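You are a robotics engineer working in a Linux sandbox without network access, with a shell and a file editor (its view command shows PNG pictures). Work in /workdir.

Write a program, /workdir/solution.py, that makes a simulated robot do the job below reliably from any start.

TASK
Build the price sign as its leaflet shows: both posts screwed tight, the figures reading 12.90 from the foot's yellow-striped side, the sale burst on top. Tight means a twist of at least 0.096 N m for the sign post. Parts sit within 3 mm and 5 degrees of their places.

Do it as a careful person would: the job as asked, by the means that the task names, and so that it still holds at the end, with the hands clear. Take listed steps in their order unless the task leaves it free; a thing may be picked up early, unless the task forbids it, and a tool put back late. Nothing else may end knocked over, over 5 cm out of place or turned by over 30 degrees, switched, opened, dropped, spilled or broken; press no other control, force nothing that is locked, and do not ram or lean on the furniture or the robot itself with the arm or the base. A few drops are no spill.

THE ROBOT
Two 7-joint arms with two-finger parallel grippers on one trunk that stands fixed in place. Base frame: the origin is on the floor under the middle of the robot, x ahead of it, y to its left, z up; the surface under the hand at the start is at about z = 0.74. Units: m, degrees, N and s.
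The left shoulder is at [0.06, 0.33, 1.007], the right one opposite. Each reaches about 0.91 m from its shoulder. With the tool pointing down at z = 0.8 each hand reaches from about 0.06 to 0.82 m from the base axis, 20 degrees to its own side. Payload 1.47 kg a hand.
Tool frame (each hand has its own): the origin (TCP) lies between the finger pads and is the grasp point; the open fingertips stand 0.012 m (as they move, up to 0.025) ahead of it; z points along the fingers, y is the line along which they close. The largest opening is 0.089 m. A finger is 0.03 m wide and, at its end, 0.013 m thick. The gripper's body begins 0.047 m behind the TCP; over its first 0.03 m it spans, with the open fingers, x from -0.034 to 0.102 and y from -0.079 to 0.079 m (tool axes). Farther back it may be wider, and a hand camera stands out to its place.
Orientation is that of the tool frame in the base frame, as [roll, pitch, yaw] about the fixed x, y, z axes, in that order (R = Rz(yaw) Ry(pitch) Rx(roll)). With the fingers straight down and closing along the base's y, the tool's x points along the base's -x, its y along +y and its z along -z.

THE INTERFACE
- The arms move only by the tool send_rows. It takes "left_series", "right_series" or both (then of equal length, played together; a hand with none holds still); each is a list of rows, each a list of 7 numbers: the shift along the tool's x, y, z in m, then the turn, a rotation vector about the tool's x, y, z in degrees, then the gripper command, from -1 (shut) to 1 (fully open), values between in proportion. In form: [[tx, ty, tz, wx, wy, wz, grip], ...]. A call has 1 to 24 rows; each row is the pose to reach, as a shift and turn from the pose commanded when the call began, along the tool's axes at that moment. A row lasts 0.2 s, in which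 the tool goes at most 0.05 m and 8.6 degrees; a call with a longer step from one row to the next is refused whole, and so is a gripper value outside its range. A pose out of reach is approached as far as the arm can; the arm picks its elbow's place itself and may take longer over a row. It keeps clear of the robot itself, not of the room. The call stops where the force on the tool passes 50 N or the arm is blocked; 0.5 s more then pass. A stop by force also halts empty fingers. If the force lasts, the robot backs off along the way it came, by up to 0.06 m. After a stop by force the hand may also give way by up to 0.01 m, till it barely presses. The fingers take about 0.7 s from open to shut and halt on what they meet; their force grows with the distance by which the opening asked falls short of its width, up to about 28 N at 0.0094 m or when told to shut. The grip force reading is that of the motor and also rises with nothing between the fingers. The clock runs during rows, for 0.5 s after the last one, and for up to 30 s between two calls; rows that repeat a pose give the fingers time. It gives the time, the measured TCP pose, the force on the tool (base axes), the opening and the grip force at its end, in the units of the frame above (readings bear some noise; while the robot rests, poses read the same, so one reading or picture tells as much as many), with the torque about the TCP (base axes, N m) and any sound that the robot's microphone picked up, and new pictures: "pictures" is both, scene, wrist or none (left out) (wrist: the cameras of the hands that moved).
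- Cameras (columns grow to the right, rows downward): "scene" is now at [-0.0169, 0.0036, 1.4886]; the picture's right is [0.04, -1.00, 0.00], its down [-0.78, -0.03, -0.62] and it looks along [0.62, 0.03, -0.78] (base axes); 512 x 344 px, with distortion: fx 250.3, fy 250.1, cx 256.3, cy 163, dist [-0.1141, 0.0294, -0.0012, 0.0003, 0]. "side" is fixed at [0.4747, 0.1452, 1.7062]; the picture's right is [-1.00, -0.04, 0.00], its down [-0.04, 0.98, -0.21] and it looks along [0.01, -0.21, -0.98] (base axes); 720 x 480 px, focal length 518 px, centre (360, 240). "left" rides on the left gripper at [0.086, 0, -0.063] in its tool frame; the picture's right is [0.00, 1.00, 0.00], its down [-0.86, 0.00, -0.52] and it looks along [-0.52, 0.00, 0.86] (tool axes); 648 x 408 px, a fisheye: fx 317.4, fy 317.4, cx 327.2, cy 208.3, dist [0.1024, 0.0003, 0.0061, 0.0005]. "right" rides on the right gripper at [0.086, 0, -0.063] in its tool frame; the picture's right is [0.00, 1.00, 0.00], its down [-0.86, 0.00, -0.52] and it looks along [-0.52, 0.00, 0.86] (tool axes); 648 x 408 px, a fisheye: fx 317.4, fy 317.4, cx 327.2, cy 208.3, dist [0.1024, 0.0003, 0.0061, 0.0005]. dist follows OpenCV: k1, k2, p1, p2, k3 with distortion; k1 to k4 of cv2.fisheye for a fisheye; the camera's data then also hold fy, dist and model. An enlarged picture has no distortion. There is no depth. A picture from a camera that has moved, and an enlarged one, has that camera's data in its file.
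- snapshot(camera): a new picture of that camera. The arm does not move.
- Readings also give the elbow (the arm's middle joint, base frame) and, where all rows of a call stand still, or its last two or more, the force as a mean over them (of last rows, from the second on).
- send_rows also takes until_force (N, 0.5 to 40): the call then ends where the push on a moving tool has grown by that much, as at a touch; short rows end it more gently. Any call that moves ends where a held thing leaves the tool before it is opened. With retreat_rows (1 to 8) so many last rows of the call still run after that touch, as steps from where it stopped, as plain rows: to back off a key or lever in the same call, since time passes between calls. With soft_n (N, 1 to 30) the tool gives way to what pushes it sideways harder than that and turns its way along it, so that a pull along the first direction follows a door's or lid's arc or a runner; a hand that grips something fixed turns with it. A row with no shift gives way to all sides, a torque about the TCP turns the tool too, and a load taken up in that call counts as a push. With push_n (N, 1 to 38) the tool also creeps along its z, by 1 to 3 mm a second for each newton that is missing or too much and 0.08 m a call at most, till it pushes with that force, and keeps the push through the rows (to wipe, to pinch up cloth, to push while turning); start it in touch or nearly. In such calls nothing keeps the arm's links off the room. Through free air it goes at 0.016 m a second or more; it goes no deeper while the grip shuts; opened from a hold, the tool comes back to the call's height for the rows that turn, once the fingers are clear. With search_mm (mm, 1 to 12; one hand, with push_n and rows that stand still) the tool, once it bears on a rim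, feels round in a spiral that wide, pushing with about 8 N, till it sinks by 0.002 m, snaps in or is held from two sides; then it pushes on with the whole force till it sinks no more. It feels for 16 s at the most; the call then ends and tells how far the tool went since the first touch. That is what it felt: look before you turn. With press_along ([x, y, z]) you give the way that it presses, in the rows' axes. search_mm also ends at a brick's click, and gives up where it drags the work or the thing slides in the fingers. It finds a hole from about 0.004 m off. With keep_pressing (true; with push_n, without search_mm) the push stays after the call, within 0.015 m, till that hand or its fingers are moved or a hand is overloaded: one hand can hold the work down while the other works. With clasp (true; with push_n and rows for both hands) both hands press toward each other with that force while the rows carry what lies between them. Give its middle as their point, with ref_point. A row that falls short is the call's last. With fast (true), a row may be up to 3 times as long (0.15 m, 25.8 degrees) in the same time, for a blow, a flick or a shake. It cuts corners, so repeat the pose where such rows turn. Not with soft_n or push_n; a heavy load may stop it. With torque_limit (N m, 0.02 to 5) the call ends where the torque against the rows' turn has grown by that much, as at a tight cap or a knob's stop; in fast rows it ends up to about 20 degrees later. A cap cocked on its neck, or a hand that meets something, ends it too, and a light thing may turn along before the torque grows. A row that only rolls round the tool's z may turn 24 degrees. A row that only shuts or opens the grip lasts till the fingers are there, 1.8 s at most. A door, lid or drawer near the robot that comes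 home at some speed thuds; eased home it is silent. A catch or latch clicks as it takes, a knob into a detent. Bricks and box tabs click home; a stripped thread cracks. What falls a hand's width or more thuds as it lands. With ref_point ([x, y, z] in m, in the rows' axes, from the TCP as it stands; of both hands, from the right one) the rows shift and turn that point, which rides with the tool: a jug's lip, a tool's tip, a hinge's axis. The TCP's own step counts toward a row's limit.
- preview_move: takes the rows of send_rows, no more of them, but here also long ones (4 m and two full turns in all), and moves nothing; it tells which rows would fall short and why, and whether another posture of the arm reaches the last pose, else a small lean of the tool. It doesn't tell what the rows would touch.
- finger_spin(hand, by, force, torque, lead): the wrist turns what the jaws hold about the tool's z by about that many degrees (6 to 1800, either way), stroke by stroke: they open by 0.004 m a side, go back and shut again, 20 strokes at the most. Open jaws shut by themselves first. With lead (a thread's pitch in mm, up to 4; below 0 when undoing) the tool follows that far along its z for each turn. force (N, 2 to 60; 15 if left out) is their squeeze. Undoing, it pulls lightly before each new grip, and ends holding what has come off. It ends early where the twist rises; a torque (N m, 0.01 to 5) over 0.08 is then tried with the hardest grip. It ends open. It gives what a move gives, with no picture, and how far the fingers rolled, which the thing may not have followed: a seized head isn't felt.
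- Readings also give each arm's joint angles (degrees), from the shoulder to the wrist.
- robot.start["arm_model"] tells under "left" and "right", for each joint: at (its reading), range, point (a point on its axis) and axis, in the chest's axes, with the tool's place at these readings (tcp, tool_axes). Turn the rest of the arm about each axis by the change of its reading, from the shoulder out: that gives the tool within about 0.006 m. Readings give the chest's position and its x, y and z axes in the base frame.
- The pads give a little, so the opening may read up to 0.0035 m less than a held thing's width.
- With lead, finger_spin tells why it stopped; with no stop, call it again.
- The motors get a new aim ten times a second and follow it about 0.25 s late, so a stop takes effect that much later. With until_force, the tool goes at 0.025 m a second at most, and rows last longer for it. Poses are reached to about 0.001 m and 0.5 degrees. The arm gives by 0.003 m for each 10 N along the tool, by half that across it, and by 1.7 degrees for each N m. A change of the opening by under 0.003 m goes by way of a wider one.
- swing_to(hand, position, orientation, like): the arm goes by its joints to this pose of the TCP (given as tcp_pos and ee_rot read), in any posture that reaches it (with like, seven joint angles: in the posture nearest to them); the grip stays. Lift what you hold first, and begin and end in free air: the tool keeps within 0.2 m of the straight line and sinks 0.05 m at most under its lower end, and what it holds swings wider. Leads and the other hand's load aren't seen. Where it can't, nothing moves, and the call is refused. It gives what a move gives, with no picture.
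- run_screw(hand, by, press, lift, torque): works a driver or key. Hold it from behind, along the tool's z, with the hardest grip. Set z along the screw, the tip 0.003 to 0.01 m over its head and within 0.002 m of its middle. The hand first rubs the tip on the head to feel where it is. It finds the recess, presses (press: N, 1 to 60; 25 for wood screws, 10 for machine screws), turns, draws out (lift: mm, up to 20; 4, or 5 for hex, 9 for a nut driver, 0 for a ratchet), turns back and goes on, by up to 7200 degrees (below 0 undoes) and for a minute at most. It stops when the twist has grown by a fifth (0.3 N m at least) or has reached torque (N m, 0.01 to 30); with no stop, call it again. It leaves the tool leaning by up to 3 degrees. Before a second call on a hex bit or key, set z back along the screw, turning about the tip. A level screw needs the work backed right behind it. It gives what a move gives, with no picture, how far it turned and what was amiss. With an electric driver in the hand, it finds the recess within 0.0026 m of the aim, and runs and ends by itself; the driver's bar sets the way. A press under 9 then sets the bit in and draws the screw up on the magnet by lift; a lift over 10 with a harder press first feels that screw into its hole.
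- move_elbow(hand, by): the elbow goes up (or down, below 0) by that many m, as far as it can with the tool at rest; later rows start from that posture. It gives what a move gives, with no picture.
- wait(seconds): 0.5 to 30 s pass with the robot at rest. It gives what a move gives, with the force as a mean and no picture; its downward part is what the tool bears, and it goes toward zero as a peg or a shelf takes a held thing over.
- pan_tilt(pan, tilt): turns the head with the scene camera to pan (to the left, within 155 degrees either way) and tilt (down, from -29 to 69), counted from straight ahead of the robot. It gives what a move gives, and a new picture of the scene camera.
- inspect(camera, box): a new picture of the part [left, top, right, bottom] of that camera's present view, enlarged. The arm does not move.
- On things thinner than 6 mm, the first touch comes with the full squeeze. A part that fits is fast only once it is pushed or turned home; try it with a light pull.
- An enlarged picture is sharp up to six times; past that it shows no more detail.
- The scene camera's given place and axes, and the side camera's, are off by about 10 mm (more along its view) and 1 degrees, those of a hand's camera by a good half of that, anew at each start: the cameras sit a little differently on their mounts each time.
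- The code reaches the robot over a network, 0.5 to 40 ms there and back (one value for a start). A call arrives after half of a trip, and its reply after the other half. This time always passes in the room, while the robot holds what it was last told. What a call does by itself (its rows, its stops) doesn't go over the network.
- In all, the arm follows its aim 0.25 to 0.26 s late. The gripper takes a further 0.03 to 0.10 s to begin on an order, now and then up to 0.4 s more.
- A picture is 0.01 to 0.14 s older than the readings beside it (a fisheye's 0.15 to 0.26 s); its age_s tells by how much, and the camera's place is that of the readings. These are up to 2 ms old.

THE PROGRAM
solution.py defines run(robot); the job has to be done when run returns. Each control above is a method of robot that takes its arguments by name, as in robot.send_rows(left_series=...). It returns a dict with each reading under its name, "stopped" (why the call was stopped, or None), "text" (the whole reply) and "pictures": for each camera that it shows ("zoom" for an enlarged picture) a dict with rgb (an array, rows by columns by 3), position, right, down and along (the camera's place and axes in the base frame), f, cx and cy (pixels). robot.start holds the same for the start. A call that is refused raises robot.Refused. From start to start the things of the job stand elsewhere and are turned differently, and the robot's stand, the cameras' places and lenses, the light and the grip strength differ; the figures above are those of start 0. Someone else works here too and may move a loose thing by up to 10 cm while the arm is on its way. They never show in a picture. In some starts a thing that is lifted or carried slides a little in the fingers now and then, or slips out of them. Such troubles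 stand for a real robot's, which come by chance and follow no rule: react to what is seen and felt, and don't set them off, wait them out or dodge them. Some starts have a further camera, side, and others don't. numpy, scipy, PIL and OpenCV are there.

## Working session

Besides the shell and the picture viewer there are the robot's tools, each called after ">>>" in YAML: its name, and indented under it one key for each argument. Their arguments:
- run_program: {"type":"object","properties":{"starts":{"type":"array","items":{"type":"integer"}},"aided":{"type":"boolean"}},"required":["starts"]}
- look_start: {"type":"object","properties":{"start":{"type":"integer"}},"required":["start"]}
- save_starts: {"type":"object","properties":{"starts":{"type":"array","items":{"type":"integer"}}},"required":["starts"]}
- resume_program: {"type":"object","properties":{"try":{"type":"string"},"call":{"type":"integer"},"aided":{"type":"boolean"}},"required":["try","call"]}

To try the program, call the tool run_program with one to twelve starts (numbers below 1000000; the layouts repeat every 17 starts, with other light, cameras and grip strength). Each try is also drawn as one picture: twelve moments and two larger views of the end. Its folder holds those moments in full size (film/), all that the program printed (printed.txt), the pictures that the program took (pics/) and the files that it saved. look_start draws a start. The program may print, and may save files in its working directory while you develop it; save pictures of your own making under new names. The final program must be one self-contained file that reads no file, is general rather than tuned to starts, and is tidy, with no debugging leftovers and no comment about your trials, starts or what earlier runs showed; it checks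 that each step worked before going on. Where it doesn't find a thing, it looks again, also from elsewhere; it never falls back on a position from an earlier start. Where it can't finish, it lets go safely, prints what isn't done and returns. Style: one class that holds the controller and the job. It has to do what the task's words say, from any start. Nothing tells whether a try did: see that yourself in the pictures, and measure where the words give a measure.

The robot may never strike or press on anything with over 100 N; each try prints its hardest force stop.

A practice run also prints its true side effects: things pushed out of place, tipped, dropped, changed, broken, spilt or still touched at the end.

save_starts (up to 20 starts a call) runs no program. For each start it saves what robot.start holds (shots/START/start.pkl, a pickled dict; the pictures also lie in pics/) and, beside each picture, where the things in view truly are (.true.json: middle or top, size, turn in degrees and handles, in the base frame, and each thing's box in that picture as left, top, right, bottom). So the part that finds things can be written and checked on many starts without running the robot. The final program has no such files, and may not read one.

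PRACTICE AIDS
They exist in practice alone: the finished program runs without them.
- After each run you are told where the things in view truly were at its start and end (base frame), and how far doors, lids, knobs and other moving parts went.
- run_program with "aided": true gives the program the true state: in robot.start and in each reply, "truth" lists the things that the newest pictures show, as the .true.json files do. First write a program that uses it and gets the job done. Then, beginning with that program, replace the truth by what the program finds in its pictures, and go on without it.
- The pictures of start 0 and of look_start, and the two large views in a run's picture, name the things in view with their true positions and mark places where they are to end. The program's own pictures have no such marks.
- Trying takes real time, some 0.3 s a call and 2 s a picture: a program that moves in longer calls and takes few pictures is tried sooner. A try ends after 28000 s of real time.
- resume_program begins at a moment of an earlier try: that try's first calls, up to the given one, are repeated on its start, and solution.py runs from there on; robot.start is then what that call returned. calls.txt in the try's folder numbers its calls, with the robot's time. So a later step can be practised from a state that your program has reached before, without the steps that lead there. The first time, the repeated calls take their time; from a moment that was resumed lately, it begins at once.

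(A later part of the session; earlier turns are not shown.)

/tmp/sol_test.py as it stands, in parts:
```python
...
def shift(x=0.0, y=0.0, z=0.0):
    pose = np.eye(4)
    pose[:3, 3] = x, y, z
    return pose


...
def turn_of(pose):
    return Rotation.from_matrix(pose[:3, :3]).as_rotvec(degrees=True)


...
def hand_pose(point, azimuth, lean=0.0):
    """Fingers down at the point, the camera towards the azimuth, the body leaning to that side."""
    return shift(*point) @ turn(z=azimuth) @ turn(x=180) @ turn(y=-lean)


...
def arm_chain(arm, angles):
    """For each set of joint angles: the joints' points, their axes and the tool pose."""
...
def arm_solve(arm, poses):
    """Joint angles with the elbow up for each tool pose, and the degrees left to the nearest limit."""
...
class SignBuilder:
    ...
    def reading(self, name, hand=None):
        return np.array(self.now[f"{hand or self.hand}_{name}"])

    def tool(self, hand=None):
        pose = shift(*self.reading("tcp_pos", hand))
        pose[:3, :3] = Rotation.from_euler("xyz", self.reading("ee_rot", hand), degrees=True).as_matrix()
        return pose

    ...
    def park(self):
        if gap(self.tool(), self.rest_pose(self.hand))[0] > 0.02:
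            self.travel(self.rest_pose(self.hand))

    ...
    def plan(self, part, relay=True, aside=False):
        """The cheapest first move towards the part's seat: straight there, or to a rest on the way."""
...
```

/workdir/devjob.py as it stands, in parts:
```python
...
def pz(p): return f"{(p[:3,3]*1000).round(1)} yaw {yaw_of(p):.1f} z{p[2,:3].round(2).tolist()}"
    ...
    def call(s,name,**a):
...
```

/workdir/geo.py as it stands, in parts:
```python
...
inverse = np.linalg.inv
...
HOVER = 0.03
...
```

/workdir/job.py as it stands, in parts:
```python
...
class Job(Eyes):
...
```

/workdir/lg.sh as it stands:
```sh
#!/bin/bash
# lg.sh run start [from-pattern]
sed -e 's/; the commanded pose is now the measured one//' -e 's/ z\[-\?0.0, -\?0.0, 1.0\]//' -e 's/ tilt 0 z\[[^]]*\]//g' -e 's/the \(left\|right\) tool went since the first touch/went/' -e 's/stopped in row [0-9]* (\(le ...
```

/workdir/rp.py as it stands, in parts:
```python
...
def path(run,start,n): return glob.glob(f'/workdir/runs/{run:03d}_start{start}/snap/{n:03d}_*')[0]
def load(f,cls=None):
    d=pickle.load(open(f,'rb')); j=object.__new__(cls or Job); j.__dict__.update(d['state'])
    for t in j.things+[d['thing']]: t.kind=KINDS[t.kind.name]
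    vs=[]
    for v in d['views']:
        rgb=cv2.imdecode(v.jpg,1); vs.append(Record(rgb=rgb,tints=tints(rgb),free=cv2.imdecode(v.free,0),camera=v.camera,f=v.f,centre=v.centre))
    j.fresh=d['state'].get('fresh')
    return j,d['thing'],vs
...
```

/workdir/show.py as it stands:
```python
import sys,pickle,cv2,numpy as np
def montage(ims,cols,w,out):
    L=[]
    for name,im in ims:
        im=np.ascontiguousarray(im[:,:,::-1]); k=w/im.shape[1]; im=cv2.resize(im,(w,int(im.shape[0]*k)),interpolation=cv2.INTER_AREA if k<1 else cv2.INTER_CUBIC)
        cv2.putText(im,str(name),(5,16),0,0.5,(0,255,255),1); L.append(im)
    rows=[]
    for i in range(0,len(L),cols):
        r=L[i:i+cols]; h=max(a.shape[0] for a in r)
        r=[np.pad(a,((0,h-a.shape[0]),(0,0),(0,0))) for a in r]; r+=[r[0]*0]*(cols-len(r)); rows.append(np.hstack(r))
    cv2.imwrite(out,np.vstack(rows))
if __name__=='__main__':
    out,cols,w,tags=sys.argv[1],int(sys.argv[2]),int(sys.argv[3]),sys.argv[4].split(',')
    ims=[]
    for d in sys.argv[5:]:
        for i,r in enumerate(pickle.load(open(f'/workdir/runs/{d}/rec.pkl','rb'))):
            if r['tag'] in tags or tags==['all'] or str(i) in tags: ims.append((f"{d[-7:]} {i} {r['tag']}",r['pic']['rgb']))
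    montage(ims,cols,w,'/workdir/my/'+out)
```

```bash
cd /workdir && ./lg.sh 18 39 | sed -n 15,105p | grep -v "conf .* None" | cut -c1-170; python rp.py a.png 3 520 18:39:23,29 18:8:3
```

```text
138 c73 [43] exam 5 post l True 2 share 0.93 [471.7 139.3 748. ] yaw 45.3 | err [0. 0.4 0.5] 0.0
138 c73 [44] TAKE post left cost -0.0 final firm lean 0
166 c93 [44] touch 30.1 above aim
167 c94 [44] touch 70.0 above aim
167 c95 [44] ! send_rows ['went: [0.002, 0.0046, -0.0092]']
184 c95 [44] lower post False off [-3.2 -4.9 35.7]
192 c103 [45] touch 19.0 above aim
193 c104 [45] touch 57.0 above aim
193 c105 [45] ! send_rows ['went: [-0.0067, 0.0104, -0.0075]']
215 c105 [45] lower post True off [ 9.2 -8.5 -7.2]
242 c122 [49] exam 8 post l True 3 share 0.47 [571.4 24.8 766. ] yaw 167.9 z[1.0, 0.0, 0.0] | err [-0. 0.1 -1. ] 0.0 tilt 90 z[0.753, 0.78]
242 c122 [49] MISHAP the post is not in its place
256 c130 [50] exam 9 foot l True 2 share 0.96 [633.6 56.7 740. ] yaw 105.5 | err [-0.4 -0.5 0.5] 0.5
275 c141 [58] exam 10 post r True 3 share 0.50 [571.6 25.9 766. ] yaw 172.3 z[1.0, -0.0, 0.0] | err [-0.1 0.1 -1. ] 0.0 tilt 90 z[0.753, 0.78]
275 c141 [63] TAKE post right cost 16.2 rest [471.9 139.5 748. ] yaw 165.3 side lean 80
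309 c158 [63] touch 24.4 above aim
309 c158 [63] lower post True off [-0.2 -0.6 -0.6]
330 c169 [65] exam 11 post l True 2 share 0.90 [471.4 140.1 748. ] yaw 45.3 | err [ 0.4 -0.2 0.5] 0.0
330 c169 [66] TAKE post left cost -0.0 final firm lean 0
360 c190 [67] touch 29.2 above aim
360 c190 [67] lower post True off [0.4 0. 4.2]
443 c203 [68] exam 13 post l True 2 share 0.80 [648.6 -1.1 757. ] yaw 105.5 | err [-0.3 -0.6 -0.5] 0.0
443 c203 [68] PLACED post
450 c209 [69] exam 14 post l True 2 share 0.71 [527.5 195.1 748. ] yaw 45.3 | err [-1. -0.3 0.5] 0.0
450 c209 [70] TAKE post left cost -0.0 final firm lean 0
471 c224 [71] MISHAP the post slipped out of the fingers
483 c233 [72] exam 16 foot l True 2 share 0.98 [633. 56.8 740. ] yaw 105.3 | err [-0.2 0.1 0.5] 0.3
504 c246 [76] exam 17 post l True 3 share 0.51 [643.4 200. 750. ] yaw -174.0 z[1.0, -0.0, -0.0] | err [0.1 0.6 0. ] 0.0 tilt 90 z[0.738, 0.761]
504 c246 [80] TAKE post left cost 13.5 rest [528.2 196.3 748. ] yaw -74.7 side lean 60
527 c259 [80] ! REFUSED swing_to it found no way there; nothing moved
531 c260 [80] MISHAP the left hand did not get there
547 c268 [82] exam 18 foot l True 2 share 0.92 [632.9 56.9 740. ] yaw 105.3 | err [-0.1 0.2 0.5] 0.3
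547 c269 [86] ! REFUSED swing_to it found no way there; nothing moved
557 c271 [86] MISHAP the left hand did not get there
572 c279 [88] exam 19 foot l True 2 share 0.97 [633.2 56.5 740. ] yaw 105.3 | err [-0.5 -0.1 0.5] 0.3
572 c280 [92] ! REFUSED swing_to it found no way there; nothing moved
582 c282 [92] MISHAP the left hand did not get there
597 c290 [93] exam 20 foot l True 2 share 0.97 [633. 56.4 740. ] yaw 105.3 | err [-0.5 0.2 0.5] 0.3
597 c291 [97] ! REFUSED swing_to it found no way there; nothing moved
605 c293 [97] MISHAP the left hand did not get there
620 c301 [98] exam 21 foot l True 2 share 0.97 [633.1 56.8 740. ] yaw 105.4 | err [-0.2 -0. 0.5] 0.4
620 c302 [102] ! REFUSED swing_to it found no way there; nothing moved
631 c304 [102] MISHAP the left hand did not get there
633 c307 [103] ! swing_to ['stopped (left hand): the held thing left the tool']
636 c307 [103] MISHAP the post slipped out of the fingers
652 c317 [104] exam 22 foot l True 2 share 0.98 [633.2 56.5 740. ] yaw 105.2 | err [-0.5 -0. 0.5] 0.2
672 c330 [109] exam 23 post l False 3 share 0.21 [483.7 94.7 750. ] yaw -165.0 z[-1.0, 0.0, 0.0] | err [2.6 0. 0. ] 0.0 tilt 90 z[0.737, 0.763] <<<<<
683 c339 [113] exam 24 post l False 3 share 0.17 [409.9 74.1 750. ] yaw 15.0 z[-1.0, 0.0, 0.0] | err [9. 0.8 0. ] 0.0 tilt 90 z[0.737, 0.763] <<<<<
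698 c348 [117] exam 25 post l True 3 share 0.43 [481.3 97.5 750. ] yaw 17.9 z[1.0, 0.0, 0.0] | err [0.8 0.8 0. ] 0.0 tilt 90 z[0.737, 0.763]
708 c350 [121] TAKE post right cost 14.0 rest [471.9 139.5 748. ] yaw 165.3 side lean 60
722 c362 [121] ! REFUSED swing_to it found no way there; nothing moved
726 c364 [121] MISHAP the right hand did not get there
740 c372 [122] exam 26 foot r True 2 share 0.98 [633. 56.7 740. ] yaw 105.0 | err [-0.3 0. 0.5] 0.0
756 c376 [127] touch 24.8 above aim
756 c376 [127] lower post True off [-0.5 -0.4 -0.2]
776 c387 [129] exam 27 post l True 2 share 0.92 [472.1 139.8 748. ] yaw 45.3 | err [-0. -0.2 0.5] 0.0
776 c387 [130] TAKE post left cost -0.0 final firm lean 0
793 c398 [130] ! swing_to ['stopped (left hand): the held thing left the tool']
795 c398 [130] MISHAP the post slipped out of the fingers
807 c407 [131] exam 28 foot l True 2 share 0.97 [633.1 57. 740. ] yaw 105.2 | err [ 0. -0.1 0.5] 0.2
826 c420 [136] exam 29 post l False 3 share 0.21 [502.3 131.7 750. ] yaw -45.0 z[-1.0, 0.0, 0.0] | err [ 2.6 -0.6 0. ] 0.0 tilt 90 z[0.736, 0.763] <<<<<
838 c429 [141] exam 30 post l False 3 share 0.30 [555.3 78.7 750. ] yaw 135.0 z[-1.0, 0.0, 0.0] | err [-3. 5. 0.] 0.0 tilt 90 z[0.736, 0.763] <<<<<
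850 c438 [146] exam 31 post l False 3 share 0.00 [467.6 114.4 740. ] yaw -22.5 | err [-61.1 -13. 31.5] 0.0 tilt 90 z[0.736, 0.763] <<<<<
864 c449 [150] exam 32 post l False 3 share 0.12 [558.5 79.9 750. ] yaw 135.0 z[-1.0, 0.0, 0.0] | err [0.2 6.2 0. ] 0.0 tilt 90 z[0.736, 0.763] <<<<<
876 c458 [155] exam 33 post l False 3 share 0.12 [559.3 79.1 750. ] yaw 135.0 z[-1.0, 0.0, 0.0] | err [1. 5.4 0. ] 0.0 tilt 90 z[0.736, 0.763] <<<<<
888 c467 [160] exam 34 post l True 3 share 0.55 [500.6 133.2 750. ] yaw -44.5 z[1.0, 0.0, -0.0] | err [1.1 1. 0. ] 0.0 tilt 90 z[0.736, 0.763]
899 c469 [165] TAKE post right cost 14.8 rest [471.9 139.5 748. ] yaw -164.7 side lean 50
927 c487 [165] touch 23.9 above aim
927 c487 [165] lower post True off [ 0.1 0.1 -1.1]
945 c498 [167] exam 35 post l True 2 share 0.90 [472.2 139.4 748. ] yaw 45.3 | err [0.4 0.2 0.5] 0.0
945 c498 [168] TAKE post left cost -0.0 final firm lean 0
969 c514 [169] touch 29.2 above aim
969 c514 [169] lower post True off [-0.1 0.5 4.2]
1053 c527 [170] exam 37 post l True 2 share 0.90 [617.3 114.7 757. ] yaw 105.2 | err [-0.4 -0.2 -0.5] 0.0
1053 c527 [170] PLACED post
1061 c533 [171] exam 38 rail l True 2 share 0.86 [530. -29.6 740. ] yaw -30.9 | err [-0.2 0.3 0.5] 1.1
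1061 c533 [171] TAKE rail left cost 0.1 final firm lean 0
1080 c549 [174] gauge 41 rail True share 0.75 [ 0.8 0. -0.4] [ 0. -0.4 0. ] | err [-0.5 0.5 -1.1] 0.3
1088 c553 [174] touch 24.8 above aim
1088 c553 [174] lower rail True off [-0.2 -0.1 -0.2]
1101 c562 [175] exam 42 rail l True 2 share 0.94 [632.6 57.2 827. ] yaw 105.8 | err [ 0.3 0.3 -0.5] -0.2
1101 c562 [175] PLACED rail
1113 c571 [177] exam 43 tile1 r True 2 share 0.95 [483.5 -77.4 748. ] yaw -44.9 | err [-0. 0.7 0. ] 0.1
1113 c571 [177] TAKE tile1 right cost 0.0 final firm lean 0
```

View /workdir/my/a.png

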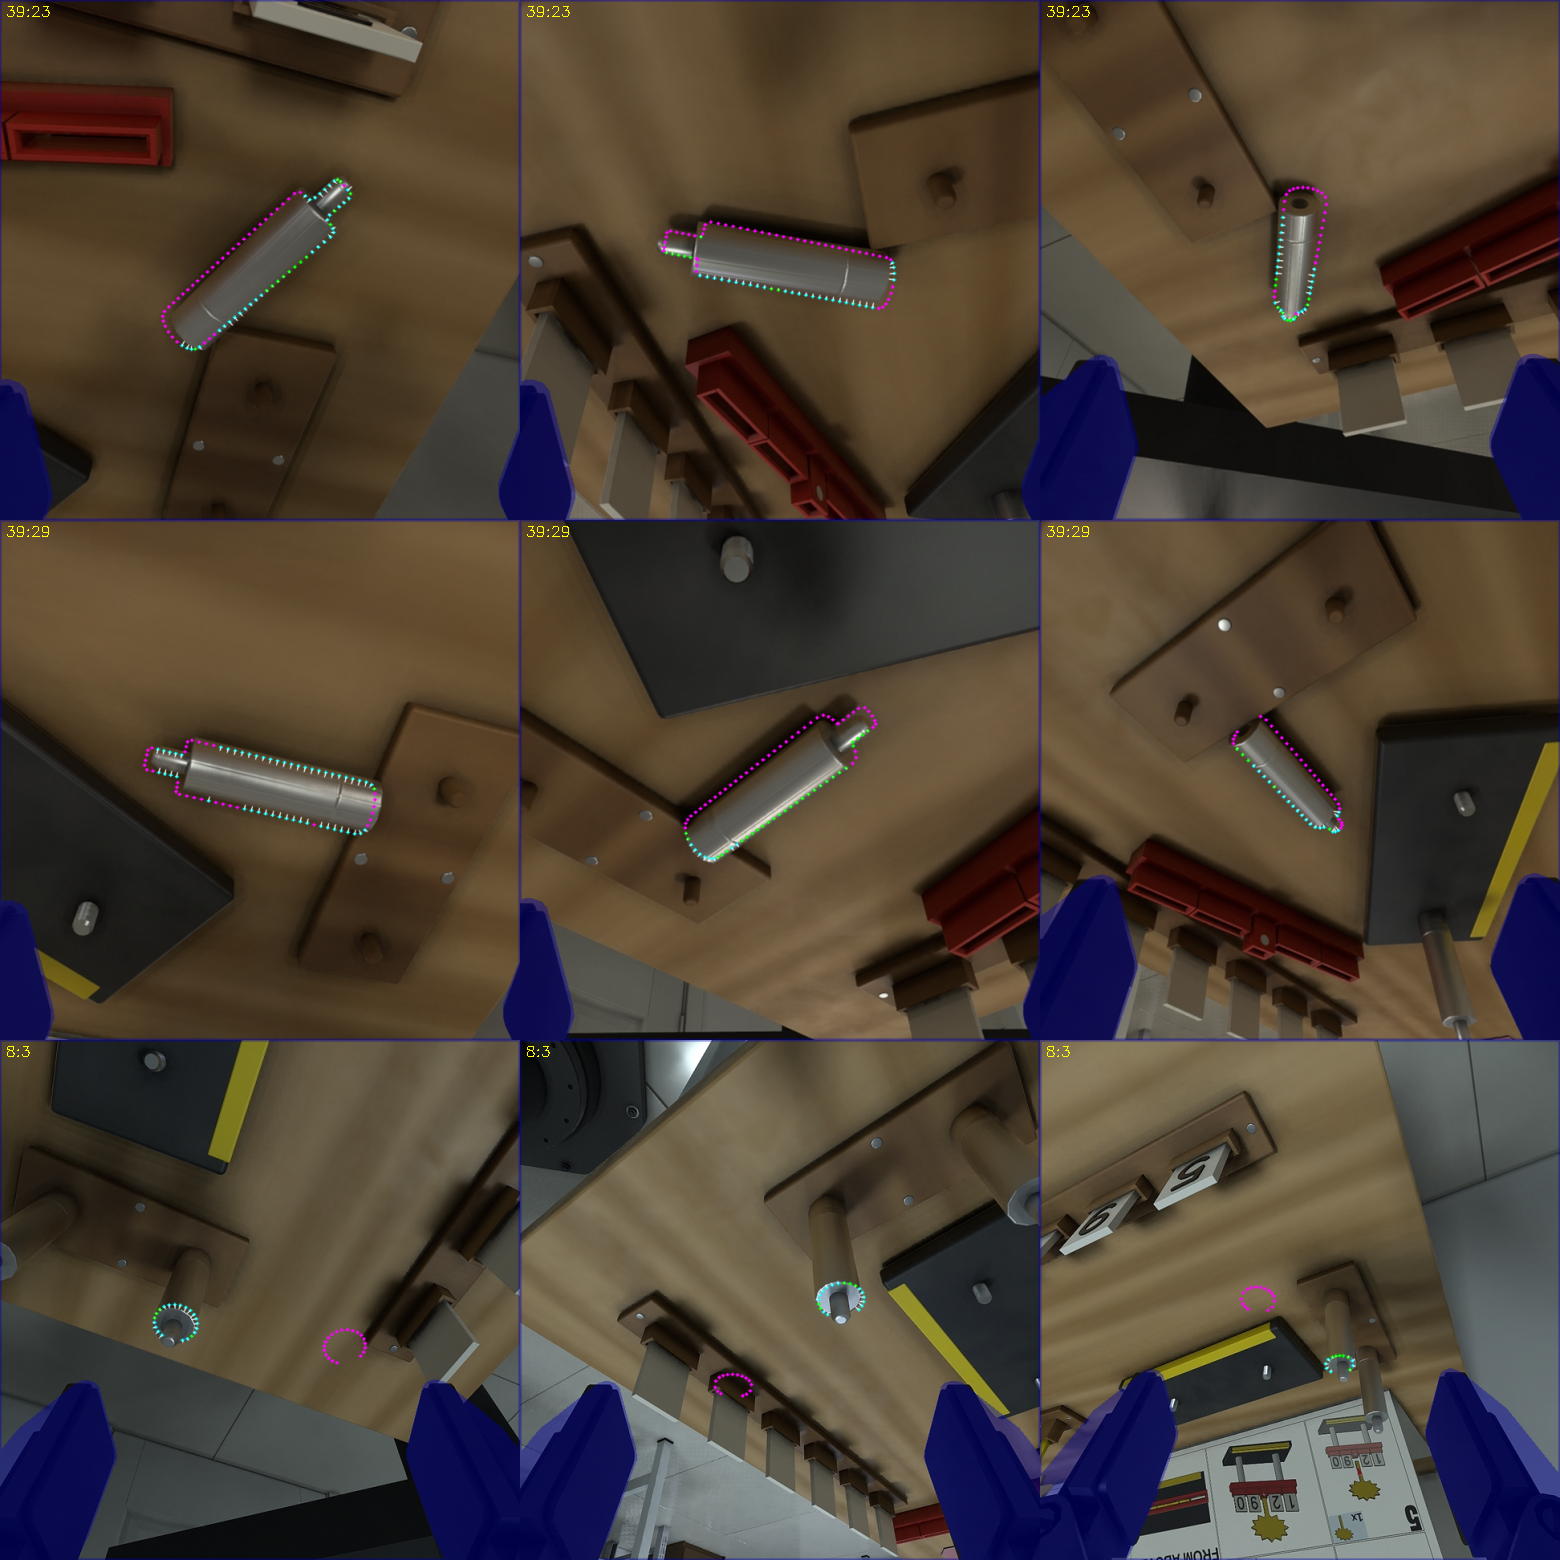

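```bash
cd /workdir && ls runs/018_start39/ runs/018_start39/snap | head -30; grep -n "swing_to" runs/018_start39/calls.txt | sed -n 1,3p; sed -n 255,262p runs/018_start39/calls.txt | cut -c1-400; python rp.py a.png 3 450 18:39:6,7,12 18:50:14,15,11
```

```text
runs/018_start39/:
calls.txt
film
film.png
log.txt
pics
printed.txt
snap
solution.py

runs/018_start39/snap:
001_cal_foot.pkl
002_cal_foot.pkl
003_exam_pairofposts.pkl
004_exam_burstinitsstand.pkl
005_exam_post.pkl
006_conf_foot.pkl
007_conf_foot.pkl
008_exam_post.pkl
009_exam_foot.pkl
010_exam_post.pkl
011_exam_post.pkl
012_conf_foot.pkl
013_exam_post.pkl
014_exam_post.pkl
015_conf_foot.pkl
016_exam_foot.pkl
017_exam_post.pkl
018_exam_foot.pkl
019_exam_foot.pkl
1:1 1.7 s swing_to
3:3 4.1 s swing_to
7:7 12.3 s swing_to
255 522.4 s send_rows
256 523.5 s send_rows
257 525.2 s send_rows
258 527.2 s send_rows
259 530.9 s send_rows
260 532.0 s send_rows
261 533.5 s send_rows
262 540.6 s swing_to
```

View /workdir/my/a.png

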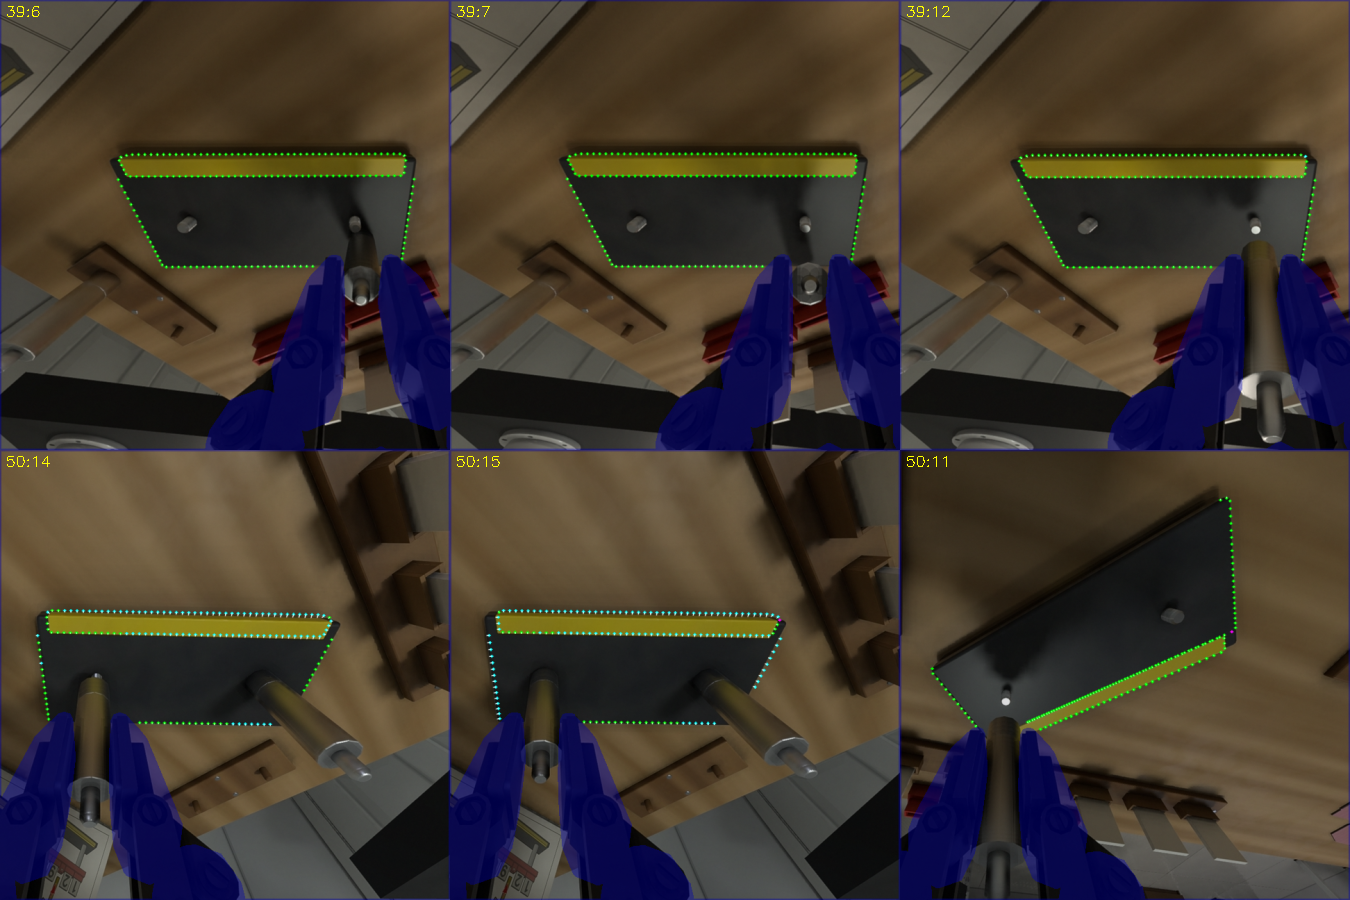

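```bash
cd /workdir && cat > t1.py <<'EOF'
from rp import *
from feas import J
j,t,vs=load(path(18,39,18),J)
print(j.hand,j.load and j.load.grasp.round(2))
part=j.load.part
m=j.plan(part); print(m.cost,m.final,pz(m.goal))
g=shift(z=part.kind.depth+HOVER)@m.goal@j.load.grasp
print(g.round(2)); a,sp=arm_solve(j.arms[j.hand],g[None]); print(a,sp, j.reading('joint angles')); print(j.arms[j.hand].range.T)
P=arm_chain(j.arms[j.hand],a)[0][0]; print((P*1000).round())
for r,s,n in((18,41,12),(18,43,3),(18,8,6)):
    j,t,vs=load(path(r,s,n),J); print(pz(t.pose))
print(np.array(j.arms['left'].axes).round(2),j.arms['left'].at,(j.arms['left'].points*1000).round())
EOF
python t1.py; ./lg.sh 18 38 | grep -B3 -A3 REFUSED; grep -c REFUSED runs/01[5-8]*/log.txt
```

```text
left [[-0.5   0.   -0.87  0.03]
 [-0.    1.    0.   -0.  ]
 [ 0.87  0.   -0.5   0.07]
 [ 0.    0.    0.    1.  ]]
9.999999999792038 False [528.2 196.3 748. ] yaw -74.7 z[0.0, 0.0, 1.0]
[[-0.13  0.96 -0.23  0.53]
 [ 0.48  0.26  0.84  0.17]
 [ 0.87  0.   -0.5   0.86]
 [ 0.    0.    0.    1.  ]]
[[ 48.222  52.25  -20.     71.974 -23.637 103.249 138.546]] [28.454] [  47.9   32.8  -18.6   92.4   -2.    52.6 -106.1]
[[-175. -116. -175.   -3. -175.  -95. -175.]
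 [ 175.  118.  175.  181.  175.  178.  175.]]
[[  60.  330. 1007.]
 [  60.  330. 1007.]
 [ 214.  157. 1186.]
 [ 248.  147. 1147.]
 [ 535.  -20. 1033.]
 [ 535.  -20. 1033.]
 [ 569.   47.  935.]]
[171.6 141.5 750. ] yaw -90.0 z[-1.0, 0.0, 0.0]
[451.6 104.8 740. ] yaw 60.0 z[0.0, 0.0, 1.0]
[124.9 329.7 750. ] yaw -127.5 z[-1.0, 0.0, 0.0]
[[ 0.    0.   -1.  ]
 [ 0.96  0.29  0.  ]
 [ 0.11 -0.38 -0.92]
 [ 0.53  0.8  -0.26]
 [-0.8   0.58  0.16]
 [ 0.59  0.81  0.  ]
 [ 0.    0.    1.  ]] [  73.    -23.12  -41.72  117.46  -15.36   80.57 -143.77] [[  60.  330. 1007.]
 [  60.  330. 1007.]
 [  26.  440. 1277.]
 [  70.  416. 1292.]
 [ 365.  225. 1310.]
 [ 365.  225. 1310.]
 [ 426.  180. 1213.]]
840 c428 [102] conf 43 rail the rail is not where it was share 0.66 moved 0.0 0.0 | err [-0.8 -1.5 -0.5] 0.4
840 c428 [102] MISHAP the rail is not where it was
854 c437 [103] exam 44 foot l True 2 share 0.90 [657. 100.3 740. ] yaw 9.5 | err [0.1 0.2 0.5] 0.5
857 c439 [104] ! REFUSED swing_to it found no way there; nothing moved
863 c441 [104] MISHAP the left hand did not get there
866 c444 [104] ! swing_to ['heard: thud', 'stopped (left hand): the held thing left the tool']
870 c444 [104] MISHAP the burst slipped out of the fingers
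runs/015_start0/log.txt:0
runs/015_start1/log.txt:0
runs/015_start2/log.txt:0
runs/015_start3/log.txt:0
runs/016_start1/log.txt:0
runs/016_start38/log.txt:0
runs/016_start39/log.txt:0
runs/016_start41/log.txt:0
runs/016_start45/log.txt:0
runs/016_start50/log.txt:0
runs/017_start0/log.txt:0
runs/017_start2/log.txt:1
runs/017_start3/log.txt:0
runs/017_start5/log.txt:0
runs/018_start38/log.txt:1
runs/018_start39/log.txt:6
runs/018_start4/log.txt:0
runs/018_start41/log.txt:30
runs/018_start43/log.txt:57
runs/018_start45/log.txt:0
runs/018_start50/log.txt:0
runs/018_start8/log.txt:115
```

View /workdir/runs/018_start41/film.png

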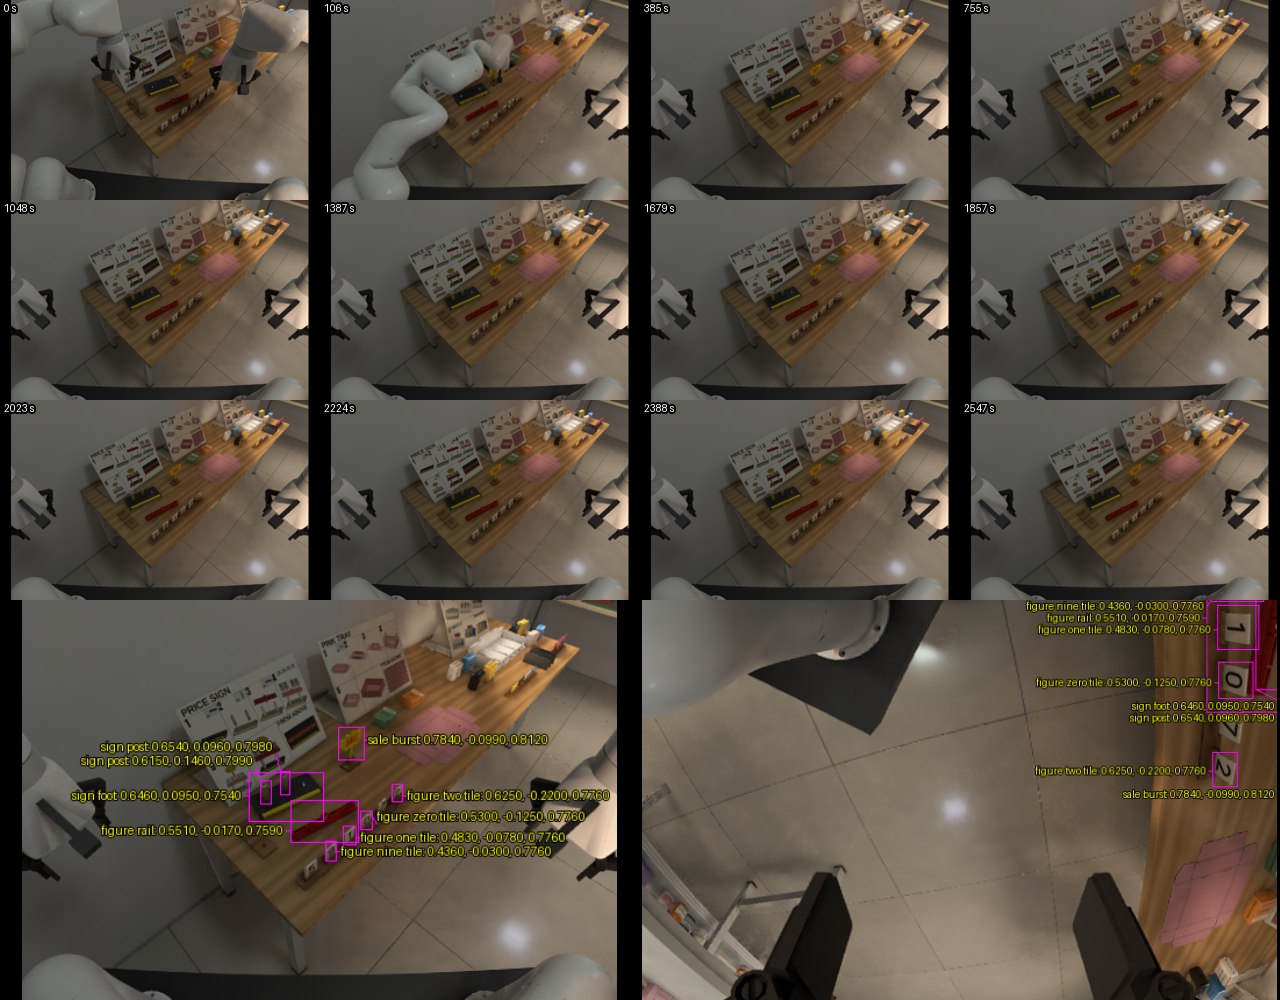

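```bash
cd /workdir && cat > solution.py <<'EOF'
import sys; sys.path.insert(0,'/workdir')
from devjob import *
def run(robot):
    d=Job(robot); f=open('log.txt','w'); rng=np.random.default_rng(1)
    for d.hand in HANDS: d.park()
    out=[]
    for hand in HANDS:
        d.use(hand); n=0
        while n<110:
            p=np.array([rng.uniform(.4,.85),rng.uniform(-.25,.3),rng.uniform(1.0,1.08)])
            g=hand_pose(p,rng.uniform(0,360),rng.uniform(-80,80))
            a,sp=arm_solve(d.arms[hand],g[None])
            if sp[0]<=0: continue
            J,_,_=arm_chain(d.arms[hand],a)
            if (J[0,4]-np.array([.78,.16,0]))@np.array([.707,.707,0])>-0.02 and J[0,4,2]<1.15: continue
            n+=1; a0=d.reading('joint angles'); t0=d.tool()
            o=Rotation.from_matrix(g[:3,:3]).as_euler("xyz",degrees=True).tolist()
            res='ok'
            try: r=d.call('swing_to',hand=hand,position=p.tolist(),orientation=o,like=a[0].tolist()); res=r['stopped'] or 'ok'
            except robot.Refused as e:
                res='REF '+str(e)[:30]
                rel=inverse(d.tool())@g
                try:
                    r=robot.preview_move(**{hand+'_series':[[*map(float,rel[:3,3]),*map(float,turn_of(rel)),1]]}); res+=' | '+r['text'][:400].replace('\n',' ')
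                except robot.Refused as e: res+=' | pr '+str(e)[:80]
                try: r=d.call('swing_to',hand=hand,position=p.tolist(),orientation=o); res+=' | free ok'
                except robot.Refused as e: res+=' | free refused'
            out.append((hand,t0,a0,g,a[0],res,d.reading('joint angles')))
            if res!='ok' or np.abs(d.reading('joint angles')-a[0]).max()>25: print(hand,a0,'->',a[0],'got',d.reading('joint angles'),p.round(2).tolist(),res,file=f,flush=True)
    pickle.dump(out,open('sw.pkl','wb'))
EOF
```

```text
(no output)
```

>>> run_program:
  starts: [39]
  aided: true

```text
start 39: the program ran to its end; ended at 670 s after 230 calls; force stops 0; side effects: none; picture: runs/019_start39/film.png
truly, at the start (base frame, m): sign foot middle [0.633, 0.057, 0.754], turned 105.0 degrees; figure rail middle [0.537, -0.015, 0.759], turned 136.0 degrees; figure one tile middle [0.483, -0.078, 0.776], turned -45.0 degrees; figure two tile middle [0.625, -0.22, 0.776], turned -45.0 degrees; figure nine tile middle [0.436, -0.03, 0.776], turned -45.0 degrees; figure zero tile middle [0.53, -0.125, 0.776], turned -45.0 degrees; sale burst middle [0.784, -0.099, 0.812], turned -45.0 degrees; sign post middle [0.472, 0.139, 0.789], turned -45.0 degrees; sign post middle [0.528, 0.196, 0.789], turned -45.0 degrees; figure seven tile middle [0.578, -0.172, 0.776], turned -45.0 degrees; figure five tile middle [0.388, 0.017, 0.776], turned -45.0 degrees
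truly, at the end (base frame, m): sign foot middle [0.633, 0.057, 0.754], turned 105.0 degrees; figure rail middle [0.537, -0.015, 0.759], turned 136.0 degrees; figure one tile middle [0.483, -0.078, 0.776], turned -45.0 degrees; figure two tile middle [0.625, -0.22, 0.776], turned -45.0 degrees; figure nine tile middle [0.436, -0.03, 0.776], turned -45.0 degrees; figure zero tile middle [0.53, -0.125, 0.776], turned -45.0 degrees; sale burst middle [0.784, -0.099, 0.812], turned -45.0 degrees; sign post middle [0.472, 0.139, 0.789], turned -45.0 degrees; sign post middle [0.528, 0.196, 0.789], turned -45.0 degrees; figure seven tile middle [0.578, -0.172, 0.776], turned -45.0 degrees; pink tray left inner wall middle [0.835, -0.316, 0.741], turned to 0.0 degrees (shut 90.0, open 0.0); pink tray left wall top middle [0.853, -0.334, 0.741], turned to 0.0 degrees (shut 90.0, open 0.0); pink tray left front ear middle [0.812, -0.411, 0.741], turned to 0.0 degrees (shut 90.0, open 0.0); figure five tile middle [0.388, 0.017, 0.776], turned -45.0 degrees; pink tray left outer wall middle [0.872, -0.353, 0.741], turned to 0.0 degrees (shut 90.0, open 0.0); pink tray left back ear middle [0.93, -0.293, 0.741], turned to 0.0 degrees (shut 90.0, open 0.0)
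truly, parts that move: pink tray left back ear turns from 90 (shut) to 0 (open) degrees: 0 at the start, 0 to 0 on the way, 0 at the end; pink tray left inner wall turns from 90 (shut) to 0 (open) degrees: 0 at the start, 0 to 0 on the way, 0 at the end; pink tray left wall top turns from 90 (shut) to 0 (open) degrees: 0 at the start, 0 to 0 on the way, 0 at the end; pink tray left outer wall turns from 90 (shut) to 0 (open) degrees: 0 at the start, 0 to 0 on the way, 0 at the end; pink tray left front ear turns from 90 (shut) to 0 (open) degrees: 0 at the start, 0 to 0 on the way, 0 at the end
```

```bash
cd /workdir && wc -l runs/019_start39/log.txt; sed -e 's/  */ /g' runs/019_start39/log.txt | cut -c1-520 | head -24
```

```text
2 runs/019_start39/log.txt
right [ 42.2 -12.6 -18.5 128. 37.3 53.9 93.9] -> [ 73.7 48.5 -20. 59.2 -62.5 65.4 -80.5] got [ 42.2 -12.6 -18.5 128. 37.3 53.9 93.9] [0.57, 0.23, 1.06] REF it found no way there; nothing | right hand would fall short: row 1 (row 1: joint 7 at its end (1 is at the shoulder); short by 0.083 m and 28.0 degrees; no clear posture reaches the last pose from here; it does with the tool turned by [5.0, 10.0, 10.0] degrees about the base axes) | free refused
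right [ 64.9 17.9 -18.4 94.8 -33.5 46.3 68.7] -> [ 80. 47.6 -20. 51.6 -30.8 73. -96.7] got [ 64.9 17.9 -18.4 94.8 -33.5 46.3 68.7] [0.45, 0.28, 1.03] REF it found no way there; nothing | right hand would fall short: row 1 (row 1: the arm would meet the other arm; short by 0.049 m and 41.0 degrees; no clear posture reaches the last pose from here; it does with the tool turned by [9.0, 9.0, 8.0] degrees about the base axes) | free refused
```

```bash
cd /workdir && cat > solution.py <<'EOF'
import sys; sys.path.insert(0,'/workdir')
from rp import *
from feas import J
def run(robot):
    j,t,vs=load(path(18,39,18),J); j.robot=robot; j.now=robot.start
    part=j.load.part; m=j.plan(part); g=shift(z=part.kind.depth+HOVER)@m.goal@j.load.grasp; hand=j.hand
    print(j.reading('joint angles'),j.reading('joint angles','right'),j.reading('elbow','right'),j.reading('tcp_pos','right'),j.reading('tcp_pos'))
    for dz in (0,.04,.1):
        G=shift(z=dz)@g; rel=inverse(j.tool())@G
        print(dz,robot.preview_move(**{hand+'_series':[[*map(float,rel[:3,3]),*map(float,turn_of(rel)),-1]]})['text'][:400])
    o=Rotation.from_matrix(g[:3,:3]).as_euler("xyz",degrees=True).tolist()
    for dz in (0,.04,.1):
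      for like in (True,False):
        G=shift(z=dz)@g; a=arm_solve(j.arms[hand],G[None])[0][0]
        try: r=robot.swing_to(hand=hand,position=G[:3,3].tolist(),orientation=o,**(dict(like=a.tolist()) if like else {})); print(dz,like,'ok',a,r['left_joint angles']); return
        except robot.Refused as e: print(dz,like,e)
EOF
```

```text
(no output)
```

>>> resume_program:
  try: "018_start39"
  call: 258
  aided: true

```text
start 39: the program ran to its end; ended at 557 s after 4 calls; force stops 0; side effects: none; picture: runs/020_start39/film.png
truly, at the start (base frame, m): sign foot middle [0.633, 0.057, 0.754], turned 105.0 degrees; figure rail middle [0.537, -0.015, 0.759], turned 136.0 degrees; figure one tile middle [0.483, -0.078, 0.776], turned -45.0 degrees; figure two tile middle [0.625, -0.22, 0.776], turned -45.0 degrees; figure nine tile middle [0.436, -0.03, 0.776], turned -45.0 degrees; figure zero tile middle [0.53, -0.125, 0.776], turned -45.0 degrees; sale burst middle [0.784, -0.099, 0.812], turned -45.0 degrees; sign post middle [0.472, 0.139, 0.789], turned -45.0 degrees; sign post middle [0.528, 0.196, 0.789], turned -45.0 degrees; figure seven tile middle [0.578, -0.172, 0.776], turned -45.0 degrees; figure five tile middle [0.388, 0.017, 0.776], turned -45.0 degrees
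truly, at the end (base frame, m): sign foot middle [0.625, 0.045, 0.754], turned 112.0 degrees; figure rail middle [0.537, -0.015, 0.759], turned 136.0 degrees; figure one tile middle [0.483, -0.078, 0.776], turned -45.0 degrees; figure two tile middle [0.625, -0.22, 0.776], turned -45.0 degrees; figure nine tile middle [0.436, -0.03, 0.776], turned -45.0 degrees; figure zero tile middle [0.53, -0.125, 0.776], turned -45.0 degrees; sale burst middle [0.784, -0.099, 0.812], turned -45.0 degrees; sign post middle [0.647, -0.011, 0.799], turned 89.0 degrees; sign post middle [0.599, 0.086, 0.767], turned 51.0 degrees; figure five tile middle [0.388, 0.017, 0.776], turned -45.0 degrees; price sign leaflet middle [0.842, 0.168, 0.873], turned -45.0 degrees; figure seven tile middle [0.578, -0.172, 0.776], turned -45.0 degrees
truly, parts that move: pink tray left inner wall turns from 90 (shut) to 0 (open) degrees: 0 at the start, 0 to 0 on the way, 0 at the end; pink tray left wall top turns from 90 (shut) to 0 (open) degrees: 0 at the start, 0 to 0 on the way, 0 at the end; pink tray left front ear turns from 90 (shut) to 0 (open) degrees: 0 at the start, 0 to 0 on the way, 0 at the end; pink tray left outer wall turns from 90 (shut) to 0 (open) degrees: 0 at the start, 0 to 0 on the way, 0 at the end; pink tray left back ear turns from 90 (shut) to 0 (open) degrees: 0 at the start, 0 to 0 on the way, 0 at the end
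[  33.7    0.2  -18.7  137.5  -36.6   17.3 -126. ] [ 34.3 -63.3 -19.8 139.2 -18.3 102.1 -98.7] [-0.127 -0.478  1.182] [ 0.25 -0.36  1.08] [0.557 0.198 0.907]
0 left hand would fall short: row 1 (row 1: joint 7 at its end (1 is at the shoulder); short by 0.012 m and 22.0 degrees; another posture of the arm reaches the last pose)
0.04 left hand would fall short: row 1 (row 1: joint 7 at its end (1 is at the shoulder); short by 0.007 m and 23.0 degrees; another posture of the arm reaches the last pose)
0.1 left hand would fall short: row 1 (row 1: joint 7 at its end (1 is at the shoulder); short by 0.015 m and 26.0 degrees; another posture of the arm reaches the last pose)
0 True ok [ 48.222  52.25  -20.     71.974 -23.637 103.249 138.546] [48.8, 52.6, -20.8, 71.8, -23.3, 103.2, 138.2]
```

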